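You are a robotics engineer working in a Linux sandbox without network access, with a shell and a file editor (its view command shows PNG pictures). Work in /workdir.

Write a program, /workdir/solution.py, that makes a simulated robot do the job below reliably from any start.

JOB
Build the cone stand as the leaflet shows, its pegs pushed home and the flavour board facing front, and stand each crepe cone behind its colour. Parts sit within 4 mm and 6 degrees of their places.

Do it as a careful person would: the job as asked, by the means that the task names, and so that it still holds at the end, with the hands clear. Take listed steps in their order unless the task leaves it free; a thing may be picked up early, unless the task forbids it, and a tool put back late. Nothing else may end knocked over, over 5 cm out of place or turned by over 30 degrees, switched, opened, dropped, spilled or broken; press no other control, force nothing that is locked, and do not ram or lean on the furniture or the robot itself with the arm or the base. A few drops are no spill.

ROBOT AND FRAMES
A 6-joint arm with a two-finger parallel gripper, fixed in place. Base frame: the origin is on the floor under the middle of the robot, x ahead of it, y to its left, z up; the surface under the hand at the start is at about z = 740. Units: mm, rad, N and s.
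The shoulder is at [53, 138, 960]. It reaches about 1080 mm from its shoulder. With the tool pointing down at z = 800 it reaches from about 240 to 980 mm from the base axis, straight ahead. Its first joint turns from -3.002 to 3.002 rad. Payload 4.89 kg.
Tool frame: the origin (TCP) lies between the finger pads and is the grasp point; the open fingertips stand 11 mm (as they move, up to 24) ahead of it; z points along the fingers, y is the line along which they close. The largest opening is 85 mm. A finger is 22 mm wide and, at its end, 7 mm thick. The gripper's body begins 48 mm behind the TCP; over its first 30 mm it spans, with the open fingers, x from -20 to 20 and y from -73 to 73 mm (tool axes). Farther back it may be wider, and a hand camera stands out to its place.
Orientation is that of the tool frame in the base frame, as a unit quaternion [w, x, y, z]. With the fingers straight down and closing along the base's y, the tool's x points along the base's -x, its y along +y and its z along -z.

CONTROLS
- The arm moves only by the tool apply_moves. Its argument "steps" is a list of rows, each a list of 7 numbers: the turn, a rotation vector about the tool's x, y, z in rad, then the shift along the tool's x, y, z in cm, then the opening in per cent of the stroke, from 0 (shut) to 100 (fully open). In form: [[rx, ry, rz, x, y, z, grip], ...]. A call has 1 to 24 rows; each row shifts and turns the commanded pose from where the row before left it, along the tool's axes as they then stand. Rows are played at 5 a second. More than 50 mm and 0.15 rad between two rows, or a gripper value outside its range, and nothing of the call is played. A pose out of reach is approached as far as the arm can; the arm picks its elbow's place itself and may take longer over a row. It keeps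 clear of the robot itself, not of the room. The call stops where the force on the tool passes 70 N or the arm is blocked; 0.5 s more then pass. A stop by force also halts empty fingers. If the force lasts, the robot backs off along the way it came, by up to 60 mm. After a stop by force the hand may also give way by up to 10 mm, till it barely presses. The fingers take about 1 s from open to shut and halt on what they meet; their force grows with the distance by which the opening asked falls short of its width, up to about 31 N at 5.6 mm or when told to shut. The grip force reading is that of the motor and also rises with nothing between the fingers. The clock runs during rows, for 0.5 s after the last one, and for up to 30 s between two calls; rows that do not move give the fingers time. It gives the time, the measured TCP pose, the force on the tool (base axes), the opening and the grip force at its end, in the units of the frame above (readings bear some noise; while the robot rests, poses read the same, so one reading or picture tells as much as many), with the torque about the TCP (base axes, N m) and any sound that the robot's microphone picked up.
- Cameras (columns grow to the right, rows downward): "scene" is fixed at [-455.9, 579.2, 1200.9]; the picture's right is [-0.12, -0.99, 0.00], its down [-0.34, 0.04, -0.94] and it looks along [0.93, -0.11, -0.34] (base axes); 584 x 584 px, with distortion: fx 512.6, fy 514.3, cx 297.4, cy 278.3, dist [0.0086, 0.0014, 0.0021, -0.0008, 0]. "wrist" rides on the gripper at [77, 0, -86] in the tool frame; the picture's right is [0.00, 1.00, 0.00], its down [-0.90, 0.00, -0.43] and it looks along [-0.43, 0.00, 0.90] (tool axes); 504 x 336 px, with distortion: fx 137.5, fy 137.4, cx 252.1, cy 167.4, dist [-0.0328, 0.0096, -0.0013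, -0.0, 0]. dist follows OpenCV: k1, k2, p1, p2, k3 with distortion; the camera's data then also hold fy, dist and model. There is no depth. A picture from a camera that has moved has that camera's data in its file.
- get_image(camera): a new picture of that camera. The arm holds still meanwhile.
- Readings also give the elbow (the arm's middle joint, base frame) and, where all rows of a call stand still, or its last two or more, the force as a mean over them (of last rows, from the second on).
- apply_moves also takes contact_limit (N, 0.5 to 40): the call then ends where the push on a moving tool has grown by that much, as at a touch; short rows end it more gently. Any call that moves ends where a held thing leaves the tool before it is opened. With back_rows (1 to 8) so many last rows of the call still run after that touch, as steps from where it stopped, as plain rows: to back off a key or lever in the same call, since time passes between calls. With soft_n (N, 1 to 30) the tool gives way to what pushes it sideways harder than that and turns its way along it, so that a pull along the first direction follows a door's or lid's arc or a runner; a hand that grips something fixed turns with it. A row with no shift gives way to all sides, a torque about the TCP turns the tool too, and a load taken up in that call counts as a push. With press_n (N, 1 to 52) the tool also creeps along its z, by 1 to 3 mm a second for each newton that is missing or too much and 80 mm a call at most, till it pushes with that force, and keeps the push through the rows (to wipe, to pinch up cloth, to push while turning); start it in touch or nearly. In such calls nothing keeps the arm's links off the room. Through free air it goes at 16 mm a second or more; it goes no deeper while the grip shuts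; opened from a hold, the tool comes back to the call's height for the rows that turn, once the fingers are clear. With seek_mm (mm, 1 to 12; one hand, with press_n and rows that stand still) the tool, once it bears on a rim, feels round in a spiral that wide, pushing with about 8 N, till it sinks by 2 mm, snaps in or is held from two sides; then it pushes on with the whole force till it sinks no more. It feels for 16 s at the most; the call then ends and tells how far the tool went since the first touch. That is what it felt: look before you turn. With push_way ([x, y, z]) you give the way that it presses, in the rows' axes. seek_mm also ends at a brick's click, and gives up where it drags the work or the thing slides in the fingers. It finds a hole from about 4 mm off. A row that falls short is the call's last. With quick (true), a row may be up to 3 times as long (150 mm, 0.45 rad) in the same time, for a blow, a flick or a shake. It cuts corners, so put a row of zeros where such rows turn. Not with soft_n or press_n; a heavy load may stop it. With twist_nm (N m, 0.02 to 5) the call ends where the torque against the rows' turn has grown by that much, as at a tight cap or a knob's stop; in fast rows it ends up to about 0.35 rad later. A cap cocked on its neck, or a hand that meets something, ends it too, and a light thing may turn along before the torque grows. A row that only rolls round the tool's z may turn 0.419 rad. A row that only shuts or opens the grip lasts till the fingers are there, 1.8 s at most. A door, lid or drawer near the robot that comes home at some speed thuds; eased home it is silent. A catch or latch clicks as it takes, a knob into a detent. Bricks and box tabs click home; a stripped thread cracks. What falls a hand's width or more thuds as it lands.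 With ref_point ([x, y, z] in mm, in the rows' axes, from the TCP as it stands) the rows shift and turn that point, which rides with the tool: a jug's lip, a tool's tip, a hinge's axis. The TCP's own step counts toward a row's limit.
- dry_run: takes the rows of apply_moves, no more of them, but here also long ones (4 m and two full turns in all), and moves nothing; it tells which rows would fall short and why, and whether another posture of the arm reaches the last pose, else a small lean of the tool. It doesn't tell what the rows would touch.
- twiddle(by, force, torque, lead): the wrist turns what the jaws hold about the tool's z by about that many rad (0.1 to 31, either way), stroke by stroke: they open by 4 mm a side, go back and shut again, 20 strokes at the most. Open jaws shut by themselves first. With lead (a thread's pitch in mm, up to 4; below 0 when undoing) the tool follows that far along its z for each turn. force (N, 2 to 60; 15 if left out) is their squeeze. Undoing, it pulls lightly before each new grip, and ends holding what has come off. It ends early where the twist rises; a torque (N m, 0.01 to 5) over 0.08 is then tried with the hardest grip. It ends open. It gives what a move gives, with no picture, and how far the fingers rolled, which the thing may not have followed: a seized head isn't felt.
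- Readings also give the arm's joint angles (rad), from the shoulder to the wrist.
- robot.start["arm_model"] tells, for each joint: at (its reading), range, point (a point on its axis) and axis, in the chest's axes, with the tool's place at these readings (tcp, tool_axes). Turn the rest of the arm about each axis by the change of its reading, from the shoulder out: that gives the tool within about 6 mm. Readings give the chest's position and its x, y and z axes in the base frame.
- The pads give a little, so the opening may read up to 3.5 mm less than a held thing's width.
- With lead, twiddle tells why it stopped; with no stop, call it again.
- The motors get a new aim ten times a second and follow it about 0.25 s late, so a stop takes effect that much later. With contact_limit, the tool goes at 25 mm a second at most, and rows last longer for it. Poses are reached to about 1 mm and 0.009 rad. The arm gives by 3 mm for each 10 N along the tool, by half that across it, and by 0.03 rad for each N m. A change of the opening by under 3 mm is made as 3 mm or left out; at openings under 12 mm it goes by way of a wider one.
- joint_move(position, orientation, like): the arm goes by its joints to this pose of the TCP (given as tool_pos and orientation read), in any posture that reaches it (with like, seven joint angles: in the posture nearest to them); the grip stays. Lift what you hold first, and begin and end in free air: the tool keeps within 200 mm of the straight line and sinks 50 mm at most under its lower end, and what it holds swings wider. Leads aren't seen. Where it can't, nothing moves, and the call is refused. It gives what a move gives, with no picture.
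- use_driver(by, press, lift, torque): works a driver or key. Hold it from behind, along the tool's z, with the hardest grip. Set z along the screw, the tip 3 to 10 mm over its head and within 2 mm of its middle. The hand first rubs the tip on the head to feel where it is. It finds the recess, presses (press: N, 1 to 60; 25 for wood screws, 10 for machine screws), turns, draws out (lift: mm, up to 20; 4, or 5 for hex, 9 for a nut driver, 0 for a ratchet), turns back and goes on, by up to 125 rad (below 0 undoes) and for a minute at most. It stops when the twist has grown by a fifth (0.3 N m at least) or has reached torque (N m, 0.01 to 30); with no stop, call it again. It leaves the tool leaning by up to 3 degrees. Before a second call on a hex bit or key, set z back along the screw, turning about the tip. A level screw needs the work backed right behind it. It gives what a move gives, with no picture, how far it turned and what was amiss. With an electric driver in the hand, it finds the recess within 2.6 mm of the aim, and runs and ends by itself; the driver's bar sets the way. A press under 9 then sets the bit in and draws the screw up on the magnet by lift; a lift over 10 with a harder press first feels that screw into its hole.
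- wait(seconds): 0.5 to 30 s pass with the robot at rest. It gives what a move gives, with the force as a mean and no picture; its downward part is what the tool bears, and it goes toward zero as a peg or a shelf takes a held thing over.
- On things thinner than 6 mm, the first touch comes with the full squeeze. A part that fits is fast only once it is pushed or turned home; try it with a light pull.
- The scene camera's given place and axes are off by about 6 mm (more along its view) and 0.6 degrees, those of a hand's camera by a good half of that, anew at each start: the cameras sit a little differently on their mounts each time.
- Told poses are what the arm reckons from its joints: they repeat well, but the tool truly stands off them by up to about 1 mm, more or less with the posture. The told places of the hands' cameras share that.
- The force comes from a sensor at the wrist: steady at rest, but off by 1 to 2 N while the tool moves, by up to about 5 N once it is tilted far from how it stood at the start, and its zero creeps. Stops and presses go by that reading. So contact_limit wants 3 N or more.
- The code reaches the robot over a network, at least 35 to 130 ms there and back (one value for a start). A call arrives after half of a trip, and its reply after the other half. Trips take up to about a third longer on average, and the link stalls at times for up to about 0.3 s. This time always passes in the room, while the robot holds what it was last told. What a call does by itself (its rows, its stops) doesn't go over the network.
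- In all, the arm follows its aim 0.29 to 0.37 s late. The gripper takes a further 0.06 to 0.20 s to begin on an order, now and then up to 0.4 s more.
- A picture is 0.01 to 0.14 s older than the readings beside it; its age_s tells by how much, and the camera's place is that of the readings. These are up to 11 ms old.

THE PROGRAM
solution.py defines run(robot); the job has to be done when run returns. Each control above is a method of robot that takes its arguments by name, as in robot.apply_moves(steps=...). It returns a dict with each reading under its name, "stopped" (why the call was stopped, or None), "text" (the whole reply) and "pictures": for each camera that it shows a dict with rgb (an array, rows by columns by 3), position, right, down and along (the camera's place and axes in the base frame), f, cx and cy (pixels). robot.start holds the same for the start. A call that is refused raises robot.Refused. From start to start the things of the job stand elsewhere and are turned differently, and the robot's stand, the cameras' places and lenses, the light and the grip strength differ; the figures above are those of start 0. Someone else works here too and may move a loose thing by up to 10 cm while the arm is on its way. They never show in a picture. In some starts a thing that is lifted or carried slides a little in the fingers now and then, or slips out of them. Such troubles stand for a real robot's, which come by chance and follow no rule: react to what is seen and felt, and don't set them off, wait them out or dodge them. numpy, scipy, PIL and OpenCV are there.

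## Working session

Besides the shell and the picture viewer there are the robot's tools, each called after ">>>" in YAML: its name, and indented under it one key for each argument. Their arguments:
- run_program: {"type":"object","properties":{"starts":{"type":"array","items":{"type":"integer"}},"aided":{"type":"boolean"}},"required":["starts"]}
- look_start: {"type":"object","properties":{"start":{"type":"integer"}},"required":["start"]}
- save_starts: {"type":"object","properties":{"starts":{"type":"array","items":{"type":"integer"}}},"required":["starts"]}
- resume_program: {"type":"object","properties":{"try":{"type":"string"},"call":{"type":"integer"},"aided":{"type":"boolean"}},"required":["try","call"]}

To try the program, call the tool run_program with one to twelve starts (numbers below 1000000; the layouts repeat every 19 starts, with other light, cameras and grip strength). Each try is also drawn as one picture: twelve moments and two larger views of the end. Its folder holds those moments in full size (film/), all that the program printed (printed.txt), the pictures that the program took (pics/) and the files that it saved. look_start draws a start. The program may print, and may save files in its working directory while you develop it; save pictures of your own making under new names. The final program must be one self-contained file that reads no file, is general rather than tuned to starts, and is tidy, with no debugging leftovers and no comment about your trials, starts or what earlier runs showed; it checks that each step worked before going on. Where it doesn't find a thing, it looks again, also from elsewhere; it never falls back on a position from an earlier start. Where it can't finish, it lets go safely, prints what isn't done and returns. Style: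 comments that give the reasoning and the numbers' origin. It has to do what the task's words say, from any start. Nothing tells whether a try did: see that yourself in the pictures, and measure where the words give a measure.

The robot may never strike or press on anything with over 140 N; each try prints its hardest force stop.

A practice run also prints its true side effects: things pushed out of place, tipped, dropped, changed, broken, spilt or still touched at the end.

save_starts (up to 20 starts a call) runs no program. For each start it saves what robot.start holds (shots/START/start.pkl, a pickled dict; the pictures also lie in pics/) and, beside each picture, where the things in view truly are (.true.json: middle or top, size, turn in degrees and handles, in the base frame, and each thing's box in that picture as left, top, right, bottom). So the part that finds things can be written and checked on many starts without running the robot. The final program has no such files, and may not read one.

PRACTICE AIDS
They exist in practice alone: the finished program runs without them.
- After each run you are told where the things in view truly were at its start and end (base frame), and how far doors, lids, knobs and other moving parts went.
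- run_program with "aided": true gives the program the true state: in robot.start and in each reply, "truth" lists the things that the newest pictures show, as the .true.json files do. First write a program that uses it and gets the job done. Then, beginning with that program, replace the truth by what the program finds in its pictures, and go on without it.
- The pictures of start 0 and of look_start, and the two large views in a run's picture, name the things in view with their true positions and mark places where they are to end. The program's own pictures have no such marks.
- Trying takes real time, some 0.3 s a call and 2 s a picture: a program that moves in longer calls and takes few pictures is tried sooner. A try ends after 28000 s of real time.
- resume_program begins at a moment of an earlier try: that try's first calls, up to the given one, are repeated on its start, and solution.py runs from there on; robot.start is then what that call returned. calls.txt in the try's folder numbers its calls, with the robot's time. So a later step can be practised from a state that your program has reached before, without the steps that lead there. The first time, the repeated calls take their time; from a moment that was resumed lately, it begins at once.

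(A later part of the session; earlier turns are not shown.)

>>> run_program:
  starts: [1024,1025,1026,1027,1028,1029,1030,1031,1032,1033,1034,1035]

```text
start 1024: the program ran to its end; ended at 1404 s after 747 calls; force stops 0; side effects: none; picture: runs/067_start1024/film.png
truly, at the start (base frame, mm): stand plinth middle [611.0, 559.0, 753.0], turned -55.0 degrees; stand cheek middle [436.0, 783.0, 825.0], turned -32.0 degrees; stand cheek middle [483.0, 753.0, 825.0], turned -32.0 degrees; cone shelf middle [341.0, 573.0, 746.0], turned 143.0 degrees; locking peg middle [212.0, 700.0, 748.0], turned -166.0 degrees; locking peg middle [722.0, 277.0, 748.0], turned -36.0 degrees; red crepe cone middle [863.0, 389.0, 814.0], turned -37.0 degrees; yellow crepe cone middle [877.0, 284.0, 814.0], turned -37.0 degrees; brown crepe cone middle [759.0, 372.0, 814.0], turned -37.0 degrees; cone shelf middle [598.0, 314.0, 746.0], turned -45.0 degrees; locking peg middle [209.0, 779.0, 748.0], turned 163.0 degrees; locking peg middle [744.0, 184.0, 748.0], turned -78.0 degrees; red crepe cone middle [923.0, 345.0, 814.0], turned -37.0 degrees; yellow crepe cone middle [818.0, 328.0, 814.0], turned -37.0 degrees; brown crepe cone middle [804.0, 433.0, 814.0], turned -37.0 degrees; flavour board middle [318.0, 848.0, 773.0], turned 65.0 degrees
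truly, at the end (base frame, mm): stand plinth middle [612.0, 559.0, 753.0], turned -55.0 degrees; stand cheek middle [556.0, 657.0, 829.0], turned -55.0 degrees; stand cheek middle [684.0, 474.0, 829.0], turned -55.0 degrees; cone shelf middle [651.0, 587.0, 886.0], turned -55.0 degrees; locking peg middle [524.0, 639.0, 860.0], turned 125.0 degrees; locking peg middle [656.0, 449.0, 860.0], turned -55.0 degrees; red crepe cone middle [612.0, 643.0, 886.0], turned -91.0 degrees; yellow crepe cone middle [590.0, 544.0, 846.0], turned -16.0 degrees; brown crepe cone middle [629.0, 489.0, 846.0], turned 115.0 degrees; cone shelf middle [590.0, 544.0, 846.0], turned 125.0 degrees; locking peg middle [585.0, 681.0, 900.0], turned 125.0 degrees; locking peg middle [717.0, 492.0, 900.0], turned -55.0 degrees; red crepe cone middle [551.0, 600.0, 846.0], turned -60.0 degrees; yellow crepe cone middle [651.0, 587.0, 886.0], turned -91.0 degrees; brown crepe cone middle [690.0, 531.0, 886.0], turned -106.0 degrees; flavour board middle [549.0, 516.0, 777.0], turned -55.0 degrees
The stand is built and filled.

start 1025: the program ran to its end; ended at 1214 s after 725 calls; force stops 0; side effects: none; picture: runs/067_start1025/film.png
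truly, at the start (base frame, mm): stand plinth middle [531.0, 461.0, 753.0], turned -50.0 degrees; stand cheek middle [313.0, 622.0, 825.0], turned -32.0 degrees; stand cheek middle [360.0, 592.0, 825.0], turned -32.0 degrees; cone shelf middle [326.0, 419.0, 746.0], turned -48.0 degrees; locking peg middle [103.0, 647.0, 748.0], turned 20.0 degrees; locking peg middle [732.0, 53.0, 748.0], turned -73.0 degrees; red crepe cone middle [798.0, 276.0, 814.0], turned -34.0 degrees; yellow crepe cone middle [817.0, 171.0, 814.0], turned -34.0 degrees; brown crepe cone middle [694.0, 254.0, 814.0], turned -34.0 degrees; cone shelf middle [536.0, 190.0, 746.0], turned -41.0 degrees; locking peg middle [195.0, 711.0, 748.0], turned -141.0 degrees; locking peg middle [684.0, 173.0, 748.0], turned 136.0 degrees; red crepe cone middle [859.0, 234.0, 814.0], turned -34.0 degrees; yellow crepe cone middle [756.0, 212.0, 814.0], turned -34.0 degrees; brown crepe cone middle [736.0, 317.0, 814.0], turned -34.0 degrees; flavour board middle [330.0, 788.0, 773.0], turned 77.0 degrees
truly, at the end (base frame, mm): stand plinth middle [531.0, 461.0, 753.0], turned -50.0 degrees; stand cheek middle [467.0, 553.0, 829.0], turned -50.0 degrees; stand cheek middle [611.0, 382.0, 829.0], turned -50.0 degrees; cone shelf middle [511.0, 444.0, 846.0], turned 130.0 degrees; locking peg middle [494.0, 580.0, 900.0], turned 130.0 degrees; locking peg middle [642.0, 404.0, 900.0], turned -50.0 degrees; red crepe cone middle [524.0, 544.0, 886.0], turned -14.0 degrees; yellow crepe cone middle [511.0, 444.0, 846.0], turned -5.0 degrees; brown crepe cone middle [555.0, 392.0, 846.0], turned 124.0 degrees; cone shelf middle [568.0, 492.0, 886.0], turned 130.0 degrees; locking peg middle [437.0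, 532.0, 860.0], turned 130.0 degrees; locking peg middle [585.0, 356.0, 860.0], turned -50.0 degrees; red crepe cone middle [467.0, 497.0, 846.0], turned 32.0 degrees; yellow crepe cone middle [568.0, 492.0, 886.0], turned -6.0 degrees; brown crepe cone middle [611.0, 440.0, 886.0], turned -99.0 degrees; flavour board middle [473.0, 412.0, 777.0], turned -50.0 degrees
The stand is built and filled.

start 1026: the program ran to its end; ended at 1261 s after 754 calls; force stops 0; side effects: none; picture: runs/067_start1026/film.png
truly, at the start (base frame, mm): stand plinth middle [595.0, 458.0, 753.0], turned 132.0 degrees; stand cheek middle [383.0, 641.0, 825.0], turned -38.0 degrees; stand cheek middle [427.0, 607.0, 825.0], turned -38.0 degrees; cone shelf middle [290.0, 471.0, 746.0], turned -49.0 degrees; locking peg middle [198.0, 717.0, 748.0], turned -76.0 degrees; locking peg middle [729.0, 14.0, 748.0], turned -155.0 degrees; red crepe cone middle [841.0, 290.0, 814.0], turned -45.0 degrees; yellow crepe cone middle [840.0, 184.0, 814.0], turned -45.0 degrees; brown crepe cone middle [735.0, 289.0, 814.0], turned -45.0 degrees; cone shelf middle [583.0, 216.0, 746.0], turned -30.0 degrees; locking peg middle [285.0, 656.0, 748.0], turned 143.0 degrees; locking peg middle [750.0, 83.0, 748.0], turned -59.0 degrees; red crepe cone middle [894.0, 238.0, 814.0], turned -45.0 degrees; yellow crepe cone middle [788.0, 236.0, 814.0], turned -45.0 degrees; brown crepe cone middle [789.0, 342.0, 814.0], turned -45.0 degrees; flavour board middle [342.0, 795.0, 773.0], turned 68.0 degrees
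truly, at the end (base frame, mm): stand plinth middle [595.0, 458.0, 753.0], turned 132.0 degrees; stand cheek middle [663.0, 368.0, 829.0], turned 132.0 degrees; stand cheek middle [513.0, 534.0, 829.0], turned 132.0 degrees; cone shelf middle [561.0, 427.0, 886.0], turned -48.0 degrees; locking peg middle [484.0, 513.0, 900.0], turned 132.0 degrees; locking peg middle [638.0, 342.0, 900.0], turned -48.0 degrees; red crepe cone middle [607.0, 376.0, 886.0], turned 159.0 degrees; yellow crepe cone middle [616.0, 477.0, 846.0], turned 11.0 degrees; brown crepe cone middle [515.0, 477.0, 886.0], turned 88.0 degrees; cone shelf middle [616.0, 477.0, 846.0], turned -48.0 degrees; locking peg middle [538.0, 562.0, 860.0], turned 132.0 degrees; red crepe cone middle [662.0, 426.0, 846.0], turned -156.0 degrees; yellow crepe cone middle [561.0, 427.0, 886.0], turned 13.0 degrees; brown crepe cone middle [570.0, 527.0, 846.0], turned -66.0 degrees; flavour board middle [651.0, 509.0, 777.0], turned 132.0 degrees; grooved block middle [405.0, 624.0, 750.0], turned -38.0 degrees
The stand is built and filled.

start 1027: the program ran to its end; ended at 1145 s after 686 calls; force stops 0; side effects: none; picture: runs/067_start1027/film.png
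truly, at the start (base frame, mm): stand plinth middle [620.0, 494.0, 753.0], turned -45.0 degrees; stand cheek middle [433.0, 675.0, 825.0], turned -23.0 degrees; stand cheek middle [485.0, 653.0, 825.0], turned -23.0 degrees; cone shelf middle [423.0, 494.0, 746.0], turned -45.0 degrees; locking peg middle [132.0, 659.0, 748.0], turned -83.0 degrees; locking peg middle [743.0, 111.0, 748.0], turned -173.0 degrees; red crepe cone middle [878.0, 322.0, 814.0], turned -39.0 degrees; yellow crepe cone middle [888.0, 216.0, 814.0], turned -39.0 degrees; brown crepe cone middle [773.0, 309.0, 814.0], turned -39.0 degrees; cone shelf middle [623.0, 252.0, 746.0], turned -37.0 degrees; locking peg middle [223.0, 615.0, 748.0], turned 111.0 degrees; locking peg middle [835.0, 142.0, 748.0], turned -174.0 degrees; red crepe cone middle [936.0, 275.0, 814.0], turned -39.0 degrees; yellow crepe cone middle [831.0, 263.0, 814.0], turned -39.0 degrees; brown crepe cone middle [821.0, 368.0, 814.0], turned -39.0 degrees; flavour board middle [382.0, 827.0, 773.0], turned 23.0 degrees
truly, at the end (base frame, mm): stand plinth middle [620.0, 494.0, 753.0], turned -45.0 degrees; stand cheek middle [547.0, 579.0, 829.0], turned -45.0 degrees; stand cheek middle [707.0, 422.0, 829.0], turned -45.0 degrees; cone shelf middle [601.0, 474.0, 846.0], turned -45.0 degrees; locking peg middle [571.0, 607.0, 900.0], turned 135.0 degrees; locking peg middle [683.0, 393.0, 860.0], turned -45.0 degrees; red crepe cone middle [604.0, 574.0, 886.0], turned 138.0 degrees; yellow crepe cone middle [601.0, 474.0, 846.0], turned -8.0 degrees; brown crepe cone middle [650.0, 426.0, 846.0], turned 122.0 degrees; cone shelf middle [653.0, 526.0, 886.0], turned 135.0 degrees; locking peg middle [519.0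, 555.0, 860.0], turned 135.0 degrees; locking peg middle [735.0, 445.0, 900.0], turned -45.0 degrees; red crepe cone middle [553.0, 522.0, 846.0], turned -37.0 degrees; yellow crepe cone middle [653.0, 526.0, 886.0], turned -9.0 degrees; brown crepe cone middle [701.0, 478.0, 886.0], turned -98.0 degrees; flavour board middle [567.0, 440.0, 777.0], turned -45.0 degrees
Setback: the peg is no longer where it was.
The stand is built and filled.

start 1028: the program ran to its end; ended at 1253 s after 773 calls; force stops 0; side effects: none; picture: runs/067_start1028/film.png
truly, at the start (base frame, mm): stand plinth middle [571.0, 527.0, 753.0], turned -43.0 degrees; stand cheek middle [333.0, 685.0, 825.0], turned -56.0 degrees; stand cheek middle [364.0, 639.0, 825.0], turned -56.0 degrees; cone shelf middle [290.0, 514.0, 746.0], turned -49.0 degrees; locking peg middle [217.0, 675.0, 748.0], turned -41.0 degrees; locking peg middle [843.0, 127.0, 748.0], turned 131.0 degrees; red crepe cone middle [847.0, 356.0, 814.0], turned -44.0 degrees; yellow crepe cone middle [847.0, 250.0, 814.0], turned -44.0 degrees; brown crepe cone middle [741.0, 353.0, 814.0], turned -44.0 degrees; cone shelf middle [557.0, 302.0, 746.0], turned 124.0 degrees; locking peg middle [262.0, 725.0, 748.0], turned -93.0 degrees; locking peg middle [742.0, 264.0, 748.0], turned -32.0 degrees; red crepe cone middle [900.0, 305.0, 814.0], turned -44.0 degrees; yellow crepe cone middle [794.0, 302.0, 814.0], turned -44.0 degrees; brown crepe cone middle [794.0, 408.0, 814.0], turned -44.0 degrees; flavour board middle [408.0, 874.0, 773.0], turned 40.0 degrees
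truly, at the end (base frame, mm): stand plinth middle [571.0, 527.0, 753.0], turned -43.0 degrees; stand cheek middle [495.0, 610.0, 829.0], turned -43.0 degrees; stand cheek middle [659.0, 458.0, 829.0], turned -43.0 degrees; cone shelf middle [602.0, 560.0, 886.0], turned 137.0 degrees; locking peg middle [518.0, 639.0, 900.0], turned 137.0 degrees; locking peg middle [688.0, 482.0, 900.0], turned -43.0 degrees; red crepe cone middle [552.0, 606.0, 886.0], turned -16.0 degrees; yellow crepe cone middle [552.0, 507.0, 846.0], turned 3.0 degrees; brown crepe cone middle [602.0, 460.0, 846.0], turned 124.0 degrees; cone shelf middle [552.0, 507.0, 846.0], turned -43.0 degrees; locking peg middle [467.0, 585.0, 860.0], turned 137.0 degrees; locking peg middle [637.0, 428.0, 860.0], turned -43.0 degrees; red crepe cone middle [502.0, 553.0, 846.0], turned -37.0 degrees; yellow crepe cone middle [602.0, 560.0, 886.0], turned -88.0 degrees; brown crepe cone middle [652.0, 514.0, 886.0], turned -88.0 degrees; flavour board middle [519.0, 472.0, 777.0], turned -43.0 degrees
The stand is built and filled.

start 1029: the program ran to its end; ended at 1318 s after 785 calls; force stops 0; side effects: none; picture: runs/067_start1029/film.png
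truly, at the start (base frame, mm): stand plinth middle [517.0, 368.0, 753.0], turned 131.0 degrees; stand cheek middle [333.0, 558.0, 825.0], turned -47.0 degrees; stand cheek middle [371.0, 518.0, 825.0], turned -47.0 degrees; cone shelf middle [306.0, 361.0, 746.0], turned -43.0 degrees; locking peg middle [85.0, 541.0, 748.0], turned -69.0 degrees; locking peg middle [570.0, 6.0, 748.0], turned -22.0 degrees; red crepe cone middle [819.0, 180.0, 814.0], turned -48.0 degrees; yellow crepe cone middle [813.0, 74.0, 814.0], turned -48.0 degrees; brown crepe cone middle [713.0, 184.0, 814.0], turned -48.0 degrees; cone shelf middle [537.0, 130.0, 746.0], turned -43.0 degrees; locking peg middle [193.0, 523.0, 748.0], turned 135.0 degrees; locking peg middle [681.0, 93.0, 748.0], turned -17.0 degrees; red crepe cone middle [869.0, 126.0, 814.0], turned -48.0 degrees; yellow crepe cone middle [763.0, 129.0, 814.0], turned -48.0 degrees; brown crepe cone middle [769.0, 235.0, 814.0], turned -48.0 degrees; flavour board middle [341.0, 703.0, 773.0], turned 19.0 degrees
truly, at the end (base frame, mm): stand plinth middle [517.0, 368.0, 753.0], turned 131.0 degrees; stand cheek middle [583.0, 277.0, 829.0], turned 131.0 degrees; stand cheek middle [436.0, 446.0, 829.0], turned 131.0 degrees; cone shelf middle [537.0, 385.0, 846.0], turned -49.0 degrees; locking peg middle [405.0, 425.0, 900.0], turned 131.0 degrees; locking peg middle [556.0, 250.0, 900.0], turned -49.0 degrees; red crepe cone middle [525.0, 286.0, 886.0], turned 150.0 degrees; yellow crepe cone middle [537.0, 385.0, 846.0], turned -170.0 degrees; brown crepe cone middle [436.0, 389.0, 886.0], turned 86.0 degrees; cone shelf middle [481.0, 337.0, 886.0], turned -49.0 degrees; locking peg middle [461.0, 473.0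, 860.0], turned 131.0 degrees; red crepe cone middle [581.0, 334.0, 846.0], turned -158.0 degrees; yellow crepe cone middle [481.0, 337.0, 886.0], turned -85.0 degrees; brown crepe cone middle [492.0, 437.0, 846.0], turned -68.0 degrees; grooved block middle [351.0, 537.0, 750.0], turned -47.0 degrees; leaflet middle [688.0, 535.0, 873.0], turned -45.0 degrees
Setback: the shelf is no longer where it was.
The stand is built and filled.

start 1030: the program ran to its end; ended at 1024 s after 661 calls; force stops 0; side effects: none; picture: runs/067_start1030/film.png
truly, at the start (base frame, mm): stand plinth middle [530.0, 400.0, 753.0], turned -40.0 degrees; stand cheek middle [345.0, 584.0, 825.0], turned -55.0 degrees; stand cheek middle [377.0, 538.0, 825.0], turned -55.0 degrees; cone shelf middle [283.0, 376.0, 746.0], turned -62.0 degrees; locking peg middle [144.0, 510.0, 748.0], turned 62.0 degrees; locking peg middle [649.0, -23.0, 748.0], turned 87.0 degrees; red crepe cone middle [789.0, 188.0, 814.0], turned -32.0 degrees; yellow crepe cone middle [811.0, 84.0, 814.0], turned -32.0 degrees; brown crepe cone middle [686.0, 162.0, 814.0], turned -32.0 degrees; cone shelf middle [535.0, 146.0, 746.0], turned 133.0 degrees; locking peg middle [187.0, 562.0, 748.0], turned 137.0 degrees; locking peg middle [568.0, 9.0, 748.0], turned -43.0 degrees; red crepe cone middle [851.0, 148.0, 814.0], turned -32.0 degrees; yellow crepe cone middle [748.0, 123.0, 814.0], turned -32.0 degrees; brown crepe cone middle [726.0, 227.0, 814.0], turned -32.0 degrees; flavour board middle [276.0, 666.0, 773.0], turned 14.0 degrees
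truly, at the end (base frame, mm): stand plinth middle [530.0, 400.0, 753.0], turned -40.0 degrees; stand cheek middle [450.0, 478.0, 829.0], turned -40.0 degrees; stand cheek middle [622.0, 336.0, 829.0], turned -40.0 degrees; cone shelf middle [513.0, 378.0, 846.0], turned 140.0 degrees; locking peg middle [471.0, 508.0, 900.0], turned 140.0 degrees; locking peg middle [649.0, 362.0, 900.0], turned -39.0 degrees; red crepe cone middle [507.0, 478.0, 886.0], turned 3.0 degrees; yellow crepe cone middle [513.0, 378.0, 846.0], turned 92.0 degrees; brown crepe cone middle [565.0, 335.0, 846.0], turned 134.0 degrees; cone shelf middle [559.0, 435.0, 886.0], turned -39.0 degrees; locking peg middle [424.0, 452.0, 860.0], turned 141.0 degrees; locking peg middle [602.0, 305.0, 860.0], turned -40.0 degrees; red crepe cone middle [460.0, 421.0, 846.0], turned 44.0 degrees; yellow crepe cone middle [559.0, 435.0, 886.0], turned 5.0 degrees; brown crepe cone middle [612.0, 392.0, 886.0], turned -3.0 degrees; flavour board middle [482.0, 341.0, 777.0], turned -40.0 degrees
The stand is built and filled.

start 1031: the program ran to its end; ended at 1083 s after 700 calls; force stops 0; side effects: none; picture: runs/067_start1031/film.png
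truly, at the start (base frame, mm): stand plinth middle [525.0, 525.0, 753.0], turned -54.0 degrees; stand cheek middle [317.0, 700.0, 825.0], turned -44.0 degrees; stand cheek middle [358.0, 661.0, 825.0], turned -44.0 degrees; cone shelf middle [273.0, 468.0, 746.0], turned -45.0 degrees; locking peg middle [157.0, 741.0, 748.0], turned 16.0 degrees; locking peg middle [665.0, 212.0, 748.0], turned -70.0 degrees; red crepe cone middle [776.0, 358.0, 814.0], turned -30.0 degrees; yellow crepe cone middle [802.0, 255.0, 814.0], turned -30.0 degrees; brown crepe cone middle [674.0, 329.0, 814.0], turned -30.0 degrees; cone shelf middle [530.0, 245.0, 746.0], turned -43.0 degrees; locking peg middle [132.0, 672.0, 748.0], turned 147.0 degrees; locking peg middle [757.0, 120.0, 748.0], turned 105.0 degrees; red crepe cone middle [840.0, 320.0, 814.0], turned -30.0 degrees; yellow crepe cone middle [738.0, 292.0, 814.0], turned -30.0 degrees; brown crepe cone middle [712.0, 395.0, 814.0], turned -30.0 degrees; flavour board middle [311.0, 813.0, 773.0], turned 55.0 degrees
truly, at the end (base frame, mm): stand plinth middle [525.0, 525.0, 753.0], turned -54.0 degrees; stand cheek middle [466.0, 621.0, 829.0], turned -54.0 degrees; stand cheek middle [599.0, 441.0, 829.0], turned -54.0 degrees; cone shelf middle [503.0, 509.0, 846.0], turned 126.0 degrees; locking peg middle [495.0, 646.0, 900.0], turned 126.0 degrees; locking peg middle [571.0, 416.0, 860.0], turned -54.0 degrees; red crepe cone middle [522.0, 607.0, 886.0], turned -7.0 degrees; yellow crepe cone middle [503.0, 509.0, 846.0], turned 81.0 degrees; brown crepe cone middle [543.0, 454.0, 846.0], turned 126.0 degrees; cone shelf middle [562.0, 553.0, 886.0], turned 126.0 degrees; locking peg middle [434.0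, 602.0, 860.0], turned 126.0 degrees; locking peg middle [631.0, 460.0, 900.0], turned -54.0 degrees; red crepe cone middle [462.0, 563.0, 846.0], turned 37.0 degrees; yellow crepe cone middle [562.0, 553.0, 886.0], turned -9.0 degrees; brown crepe cone middle [603.0, 498.0, 886.0], turned -9.0 degrees; flavour board middle [464.0, 480.0, 777.0], turned -54.0 degrees
The stand is built and filled.

start 1032: the program ran to its end; ended at 1094 s after 669 calls; force stops 0; side effects: none; picture: runs/067_start1032/film.png
truly, at the start (base frame, mm): stand plinth middle [468.0, 443.0, 753.0], turned -32.0 degrees; stand cheek middle [219.0, 607.0, 825.0], turned -42.0 degrees; stand cheek middle [260.0, 570.0, 825.0], turned -42.0 degrees; cone shelf middle [211.0, 420.0, 746.0], turned -43.0 degrees; locking peg middle [9.0, 591.0, 748.0], turned -36.0 degrees; locking peg middle [576.0, 170.0, 748.0], turned 114.0 degrees; red crepe cone middle [737.0, 280.0, 814.0], turned -45.0 degrees; yellow crepe cone middle [735.0, 174.0, 814.0], turned -45.0 degrees; brown crepe cone middle [631.0, 279.0, 814.0], turned -45.0 degrees; cone shelf middle [448.0, 188.0, 746.0], turned -49.0 degrees; locking peg middle [119.0, 605.0, 748.0], turned -139.0 degrees; locking peg middle [644.0, 102.0, 748.0], turned -70.0 degrees; red crepe cone middle [789.0, 227.0, 814.0], turned -45.0 degrees; yellow crepe cone middle [683.0, 227.0, 814.0], turned -45.0 degrees; brown crepe cone middle [685.0, 333.0, 814.0], turned -45.0 degrees; flavour board middle [244.0, 768.0, 773.0], turned 50.0 degrees
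truly, at the end (base frame, mm): stand plinth middle [468.0, 443.0, 753.0], turned -32.0 degrees; stand cheek middle [378.0, 511.0, 829.0], turned -32.0 degrees; stand cheek middle [568.0, 393.0, 829.0], turned -32.0 degrees; cone shelf middle [493.0, 484.0, 886.0], turned 148.0 degrees; locking peg middle [396.0, 544.0, 900.0], turned 148.0 degrees; locking peg middle [552.0, 359.0, 860.0], turned -32.0 degrees; red crepe cone middle [436.0, 520.0, 886.0], turned -5.0 degrees; yellow crepe cone middle [454.0, 421.0, 846.0], turned 15.0 degrees; brown crepe cone middle [512.0, 385.0, 846.0], turned 132.0 degrees; cone shelf middle [454.0, 421.0, 846.0], turned 148.0 degrees; locking peg middle [356.0, 482.0, 860.0], turned 148.0 degrees; locking peg middle [591.0, 423.0, 900.0], turned -32.0 degrees; red crepe cone middle [396.0, 456.0, 846.0], turned 45.0 degrees; yellow crepe cone middle [493.0, 484.0, 886.0], turned -150.0 degrees; brown crepe cone middle [551.0, 448.0, 886.0], turned -77.0 degrees; flavour board middle [427.0, 379.0, 777.0], turned -32.0 degrees
The stand is built and filled.

start 1033: the program ran to its end; ended at 1329 s after 806 calls; force stops 0; side effects: none; picture: runs/067_start1033/film.png
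truly, at the start (base frame, mm): stand plinth middle [587.0, 358.0, 753.0], turned -45.0 degrees; stand cheek middle [363.0, 520.0, 825.0], turned -45.0 degrees; stand cheek middle [403.0, 481.0, 825.0], turned -45.0 degrees; cone shelf middle [313.0, 335.0, 746.0], turned 131.0 degrees; locking peg middle [136.0, 524.0, 748.0], turned -132.0 degrees; locking peg middle [821.0, -80.0, 748.0], turned 53.0 degrees; red crepe cone middle [835.0, 190.0, 814.0], turned -46.0 degrees; yellow crepe cone middle [832.0, 84.0, 814.0], turned -46.0 degrees; brown crepe cone middle [729.0, 191.0, 814.0], turned -46.0 degrees; cone shelf middle [554.0, 113.0, 746.0], turned -55.0 degrees; locking peg middle [215.0, 553.0, 748.0], turned -179.0 degrees; locking peg middle [736.0, 68.0, 748.0], turned 35.0 degrees; red crepe cone middle [886.0, 137.0, 814.0], turned -46.0 degrees; yellow crepe cone middle [780.0, 137.0, 814.0], turned -46.0 degrees; brown crepe cone middle [784.0, 243.0, 814.0], turned -46.0 degrees; flavour board middle [351.0, 596.0, 773.0], turned 41.0 degrees
truly, at the end (base frame, mm): stand plinth middle [587.0, 358.0, 753.0], turned -45.0 degrees; stand cheek middle [514.0, 443.0, 829.0], turned -45.0 degrees; stand cheek middle [673.0, 285.0, 829.0], turned -45.0 degrees; cone shelf middle [619.0, 390.0, 886.0], turned 135.0 degrees; locking peg middle [538.0, 471.0, 900.0], turned 135.0 degrees; locking peg middle [701.0, 309.0, 900.0], turned -45.0 degrees; red crepe cone middle [570.0, 438.0, 886.0], turned -22.0 degrees; yellow crepe cone middle [567.0, 338.0, 846.0], turned 1.0 degrees; brown crepe cone middle [615.0, 290.0, 846.0], turned 117.0 degrees; cone shelf middle [567.0, 338.0, 846.0], turned 135.0 degrees; locking peg middle [484.0,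 420.0, 860.0], turned 135.0 degrees; locking peg middle [649.0, 256.0, 860.0], turned -45.0 degrees; red crepe cone middle [518.0, 386.0, 846.0], turned 28.0 degrees; yellow crepe cone middle [619.0, 390.0, 886.0], turned -90.0 degrees; brown crepe cone middle [667.0, 342.0, 886.0], turned -91.0 degrees; flavour board middle [533.0, 304.0, 777.0], turned -45.0 degrees
Setback: the shelf is no longer where it was.
The stand is built and filled.

start 1034: the program ran to its end; ended at 1185 s after 718 calls; force stops 0; side effects: none; picture: runs/067_start1034/film.png
truly, at the start (base frame, mm): stand plinth middle [497.0, 416.0, 753.0], turned -51.0 degrees; stand cheek middle [291.0, 609.0, 825.0], turned -43.0 degrees; stand cheek middle [332.0, 571.0, 825.0], turned -43.0 degrees; cone shelf middle [240.0, 361.0, 746.0], turned -54.0 degrees; locking peg middle [96.0, 553.0, 748.0], turned 121.0 degrees; locking peg middle [631.0, -5.0, 748.0], turned -49.0 degrees; red crepe cone middle [700.0, 226.0, 814.0], turned -46.0 degrees; yellow crepe cone middle [697.0, 120.0, 814.0], turned -46.0 degrees; brown crepe cone middle [594.0, 226.0, 814.0], turned -46.0 degrees; cone shelf middle [482.0, 132.0, 746.0], turned -40.0 degrees; locking peg middle [122.0, 643.0, 748.0], turned 108.0 degrees; locking peg middle [691.0, 11.0, 748.0], turned -36.0 degrees; red crepe cone middle [752.0, 173.0, 814.0], turned -46.0 degrees; yellow crepe cone middle [646.0, 173.0, 814.0], turned -46.0 degrees; brown crepe cone middle [649.0, 279.0, 814.0], turned -46.0 degrees; flavour board middle [276.0, 710.0, 773.0], turned 47.0 degrees
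truly, at the end (base frame, mm): stand plinth middle [497.0, 416.0, 753.0], turned -51.0 degrees; stand cheek middle [435.0, 510.0, 829.0], turned -51.0 degrees; stand cheek middle [575.0, 336.0, 829.0], turned -51.0 degrees; cone shelf middle [477.0, 400.0, 846.0], turned 129.0 degrees; locking peg middle [404.0, 489.0, 860.0], turned 129.0 degrees; locking peg middle [549.0, 310.0, 860.0], turned -51.0 degrees; red crepe cone middle [492.0, 499.0, 886.0], turned -24.0 degrees; yellow crepe cone middle [477.0, 400.0, 846.0], turned -6.0 degrees; brown crepe cone middle [520.0, 347.0, 846.0], turned 114.0 degrees; cone shelf middle [535.0, 446.0, 886.0], turned 129.0 degrees; locking peg middle [462.0, 536.0, 900.0], turned 129.0 degrees; locking peg middle [607.0, 356.0, 900.0], turned -51.0 degrees; red crepe cone middle [434.0, 453.0, 846.0], turned 24.0 degrees; yellow crepe cone middle [535.0, 446.0, 886.0], turned -96.0 degrees; brown crepe cone middle [577.0, 393.0, 886.0], turned 174.0 degrees; flavour board middle [438.0, 369.0, 777.0], turned -51.0 degrees
Setback: the shelf is no longer where it was.
The stand is built and filled.

start 1035: the program ran to its end; ended at 1217 s after 684 calls; force stops 0; side effects: none; picture: runs/067_start1035/film.png
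truly, at the start (base frame, mm): stand plinth middle [484.0, 496.0, 753.0], turned -34.0 degrees; stand cheek middle [304.0, 726.0, 825.0], turned -63.0 degrees; stand cheek middle [330.0, 676.0, 825.0], turned -63.0 degrees; cone shelf middle [225.0, 482.0, 746.0], turned -44.0 degrees; locking peg middle [34.0, 760.0, 748.0], turned -56.0 degrees; locking peg middle [635.0, 83.0, 748.0], turned -53.0 degrees; red crepe cone middle [745.0, 310.0, 814.0], turned -51.0 degrees; yellow crepe cone middle [732.0, 205.0, 814.0], turned -51.0 degrees; brown crepe cone middle [639.0, 320.0, 814.0], turned -51.0 degrees; cone shelf middle [453.0, 270.0, 746.0], turned -49.0 degrees; locking peg middle [160.0, 633.0, 748.0], turned 121.0 degrees; locking peg middle [621.0, 213.0, 748.0], turned -25.0 degrees; red crepe cone middle [791.0, 253.0, 814.0], turned -51.0 degrees; yellow crepe cone middle [686.0, 262.0, 814.0], turned -51.0 degrees; brown crepe cone middle [698.0, 368.0, 814.0], turned -51.0 degrees; flavour board middle [214.0, 778.0, 773.0], turned 34.0 degrees
truly, at the end (base frame, mm): stand plinth middle [484.0, 496.0, 753.0], turned -34.0 degrees; stand cheek middle [397.0, 568.0, 829.0], turned -34.0 degrees; stand cheek middle [582.0, 442.0, 829.0], turned -34.0 degrees; cone shelf middle [511.0, 536.0, 886.0], turned 146.0 degrees; locking peg middle [416.0, 600.0, 900.0], turned 146.0 degrees; locking peg middle [606.0, 471.0, 900.0], turned -34.0 degrees; red crepe cone middle [455.0, 574.0, 886.0], turned -11.0 degrees; yellow crepe cone middle [469.0, 474.0, 846.0], turned 6.0 degrees; brown crepe cone middle [525.0, 436.0, 846.0], turned 128.0 degrees; cone shelf middle [469.0, 474.0, 846.0], turned 146.0 degrees; locking peg middle [374.0,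 539.0, 860.0], turned 145.0 degrees; locking peg middle [565.0, 409.0, 860.0], turned -34.0 degrees; red crepe cone middle [413.0, 512.0, 846.0], turned 37.0 degrees; yellow crepe cone middle [511.0, 536.0, 886.0], turned -170.0 degrees; brown crepe cone middle [567.0, 498.0, 886.0], turned -83.0 degrees; flavour board middle [441.0, 433.0, 777.0], turned -34.0 degrees
The stand is built and filled.
```

```bash
cd /workdir && cat dev/meas.py; head -c 600 dev/t052.txt; echo; cat dev/last4.py
```

```text
import sys, numpy as np
S={'k':[(x,10,829,0,360) for x in(-112,112)],'s':[(0,-27,846,0,180),(0,47,886,0,180)],
'p':[(s*114,y,z,0 if s>0 else 180,360) for s in(-1,1) for y,z in((-27,860),(47,900))],'f':[(0,-76,777,0,360)]}
for c,x in zip('ryb',(-68,0,68)): S[c]=[(x,-27,846,0,0),(x,47,886,0,0)]
for l in open(sys.argv[1]):
    n,P,*T=l.split(); P=np.array(eval(P[1:]),float); a=np.radians(P[3]); R=np.array([[np.cos(a),np.sin(a)],[-np.sin(a),np.cos(a)]])
    w={};t=0;pg=0
    for e in T:
        v=np.array(eval(e[1:]),float); q=np.r_[R@(v[:2]-P[:2]),v[2]]
        s=min(S[e[0]],key=lambda s:np.linalg.norm(q-s[:3])); k='cone' if e[0] in 'ryb' else e[0]
        w[k]=max(w.get(k,0),np.linalg.norm(q-s[:3]))
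        if s[4]: t=max(t,abs((v[3]-P[3]-s[3]+s[4]/2)%s[4]-s[4]/2))
    print(n,len(T),'parts; worst mm',{k:round(float(v),1) for k,v in w.items()},'worst deg',t)
1000 P607,523,753,-48 k540,613,829,-48 k690,447,829,-48 s588,506,846,132 p566,640,900,132 p720,469,900,-48 r597,606,886 y588,506,846 b688,505,886 s643,555,886,132 p510,591,860,132 p665,419,860,-48 r542,556,846 y643,555,886 b633,455,846 f551,472,777,-48
1001 P548,388,753,-44 k473,472,829,-44 k636,318,829,-43 s528,368,846,136 p497,501,900,136 p663,342,900,-43 r530,468,886 y528,368,846 b578,321,846 s579,421,886,136 p444,448,860,136 p613,288,860,-44 r479,415,846 y579,421,886 b629,375,886 f496,333,777,-44
1002 P535,371,753,-35 k450,444,829,-35 k633,315,829,-35 s562,409,886,145 p426,415,860,145 r507
import sys, glob, json, numpy as np
from PIL import Image, ImageDraw
rows=[]
for run in sys.argv[1:]:
    run,c=run.split('@'); c=np.array([*map(float,c.split(',')),840.])
    ims=[]
    for f in sorted(glob.glob(f'runs/{run}/pics/*_wrist.png'))[-4:]:
        j=json.load(open(f[:-3]+'json')); d=c-np.array(j['position'])
        z=d@j['along']; u=j['cx']+j['f']*(d@j['right'])/z; v=j['cy']+j['f']*(d@j['down'])/z
        im=Image.open(f).crop((int(u-90),int(v-75),int(u+90),int(v+75))).resize((378,315),Image.LANCZOS)
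        ImageDraw.Draw(im).text((3,3),run[-4:],fill='yellow'); ims.append(np.array(im.convert('RGB')))
    rows.append(np.hstack(ims))
Image.fromarray(np.vstack(rows)).save('v/a.png')
```

```bash
cd /workdir && cat > dev/t067.txt <<'E'
1024 P612,559,753,-55 k556,657,829,-55 k684,474,829,-55 s651,587,886,-55 p524,639,860,125 p656,449,860,-55 r612,643,886 y590,544,846 b629,489,846 s590,544,846,125 p585,681,900,125 p717,492,900,-55 r551,600,846 y651,587,886 b690,531,886 f549,516,777,-55
1025 P531,461,753,-50 k467,553,829,-50 k611,382,829,-50 s511,444,846,130 p494,580,900,130 p642,404,900,-50 r524,544,886 y511,444,846 b555,392,846 s568,492,886,130 p437,532,860,130 p585,356,860,-50 r467,497,846 y568,492,886 b611,440,886 f473,412,777,-50
1026 P595,458,753,132 k663,368,829,132 k513,534,829,132 s561,427,886,-48 p484,513,900,132 p638,342,900,-48 r607,376,886 y616,477,846 b515,477,886 s616,477,846,-48 p538,562,860,132 r662,426,846 y561,427,886 b570,527,846 f651,509,777,132
1027 P620,494,753,-45 k547,579,829,-45 k707,422,829,-45 s601,474,846,-45 p571,607,900,135 p683,393,860,-45 r604,574,886 y601,474,846 b650,426,846 s653,526,886,135 p519,555,860,135 p735,445,900,-45 r553,522,846 y653,526,886 b701,478,886 f567,440,777,-45
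1028 P571,527,753,-43 k495,610,829,-43 k659,458,829,-43 s602,560,886,137 p518,639,900,137 p688,482,900,-43 r552,606,886 y552,507,846 b602,460,846 s552,507,846,-43 p467,585,860,137 p637,428,860,-43 r502,553,846 y602,560,886 b652,514,886 f519,472,777,-43
1029 P517,368,753,131 k583,277,829,131 k436,446,829,131 s537,385,846,-49 p405,425,900,131 p556,250,900,-49 r525,286,886 y537,385,846 b436,389,886 s481,337,886,-49 p461,473,860,131 r581,334,846 y481,337,886 b492,437,846
1030 P530,400,753,-40 k450,478,829,-40 k622,336,829,-40 s513,378,846,140 p471,508,900,140 p649,362,900,-39 r507,478,886 y513,378,846 b565,335,846 s559,435,886,-39 p424,452,860,141 p602,305,860,-40 r460,421,846 y559,435,886 b612,392,886 f482,341,777,-40
1031 P525,525,753,-54 k466,621,829,-54 k599,441,829,-54 s503,509,846,126 p495,646,900,126 p571,416,860,-54 r522,607,886 y503,509,846 b543,454,846 s562,553,886,126 p434,602,860,126 p631,460,900,-54 r462,563,846 y562,553,886 b603,498,886 f464,480,777,-54
1032 P468,443,753,-32 k378,511,829,-32 k568,393,829,-32 s493,484,886,148 p396,544,900,148 p552,359,860,-32 r436,520,886 y454,421,846 b512,385,846 s454,421,846,148 p356,482,860,148 p591,423,900,-32 r396,456,846 y493,484,886 b551,448,886 f427,379,777,-32
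1033 P587,358,753,-45 k514,443,829,-45 k673,285,829,-45 s619,390,886,135 p538,471,900,135 p701,309,900,-45 r570,438,886 y567,338,846 b615,290,846 s567,338,846,135 p484,420,860,135 p649,256,860,-45 r518,386,846 y619,390,886 b667,342,886 f533,304,777,-45
1034 P497,416,753,-51 k435,510,829,-51 k575,336,829,-51 s477,400,846,129 p404,489,860,129 p549,310,860,-51 r492,499,886 y477,400,846 b520,347,846 s535,446,886,129 p462,536,900,129 p607,356,900,-51 r434,453,846 y535,446,886 b577,393,886 f438,369,777,-51
1035 P484,496,753,-34 k397,568,829,-34 k582,442,829,-34 s511,536,886,146 p416,600,900,146 p606,471,900,-34 r455,574,886 y469,474,846 b525,436,846 s469,474,846,146 p374,539,860,145 p565,409,860,-34 r413,512,846 y511,536,886 b567,498,886 f441,433,777,-34
E
python3 dev/meas.py dev/t067.txt; python3 dev/last4.py 067_start1026@595,458 067_start1029@517,368; cmp solution.py old/final_067.py && cmp solution.py runs/067_start1035/solution.py && echo same
```

```text
1024 15 parts; worst mm {'k': 1.1, 's': 1.2, 'p': 2.2, 'cone': 1.4, 'f': 1.0} worst deg 0
1025 15 parts; worst mm {'k': 0.5, 's': 1.3, 'p': 1.7, 'cone': 1.3, 'f': 0.3} worst deg 0
1026 14 parts; worst mm {'k': 0.7, 's': 1.3, 'p': 1.7, 'cone': 1.5, 'f': 0.5} worst deg 0
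1027 15 parts; worst mm {'k': 1.5, 's': 1.3, 'p': 2.0, 'cone': 1.7, 'f': 0.8} worst deg 0
1028 15 parts; worst mm {'k': 1.1, 's': 1.7, 'p': 2.3, 'cone': 2.2, 'f': 0.6} worst deg 0
1029 13 parts; worst mm {'k': 0.1, 's': 0.8, 'p': 2.5, 'cone': 1.2} worst deg 0
1030 15 parts; worst mm {'k': 1.8, 's': 1.6, 'p': 2.3, 'cone': 2.1, 'f': 1.2} worst deg 1.0
1031 15 parts; worst mm {'k': 1.3, 's': 1.1, 'p': 2.2, 'cone': 1.6, 'f': 0.6} worst deg 0
1032 15 parts; worst mm {'k': 0.9, 's': 1.1, 'p': 1.8, 'cone': 1.3, 'f': 0.9} worst deg 0
1033 15 parts; worst mm {'k': 1.5, 's': 1.7, 'p': 3.3, 'cone': 2.5, 'f': 0.4} worst deg 0
1034 15 parts; worst mm {'k': 1.0, 's': 1.5, 'p': 2.0, 'cone': 1.5, 'f': 0.8} worst deg 0
1035 15 parts; worst mm {'k': 1.1, 's': 1.3, 'p': 1.8, 'cone': 1.5, 'f': 0.5} worst deg 1.0cmp: old/final_067.py: No such file or directory
```

View /workdir/v/a.png

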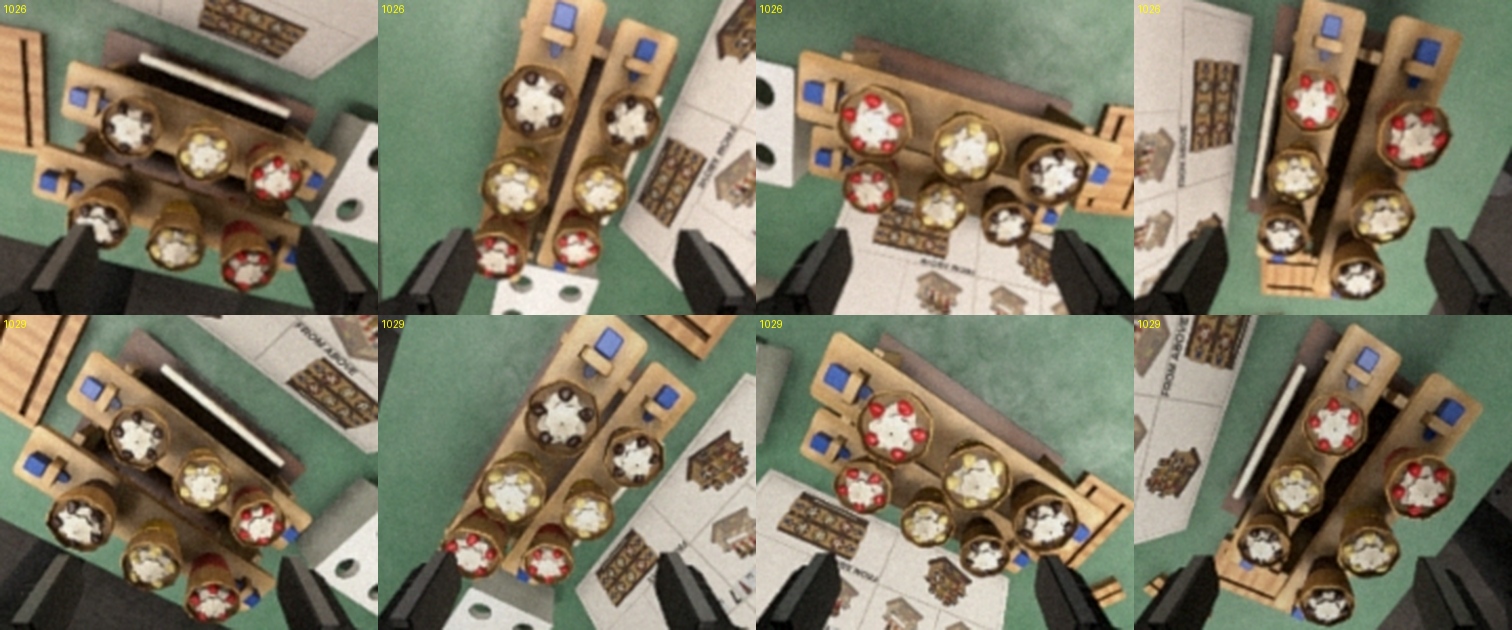

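```bash
cd /workdir; cmp solution.py runs/067_start1035/solution.py && echo SAME; mkdir -p old && cp solution.py old/final_067.py; wc -l solution.py; python3 -m py_compile solution.py && echo OK; grep -nE "open\(|pickle|truth|imwrite|np\.load|np\.save|\.save\(" solution.py | head; grep -niE "start [0-9]+|trial|run 0[0-9]+|earlier run" solution.py | head
```

```text
SAME
2429 solution.py
OK
687:        trials = [thing.copy(start @ level((x, y, 0), yaw)) for x in range(-9, 10, 3)
689:        best = max(trials, key=lambda t: agreement([t], [view]))
1333:    def is_taken(self, trial, thing=None):
1336:        skin = trial.skin
1339:            if other.name == trial.name:
1369:            for _, trial in find(KINDS[thing.name], views, self.table, thing.place, radius,
1373:                    trial.at = min(turned(trial.at, 2), key=lambda at: thing.offset(at)[1])
1374:                agrees = fit([trial], views, others)
1375:                if agrees > score + .05 and not self.is_taken(trial, thing):
1376:                    best, score = trial, agrees
```

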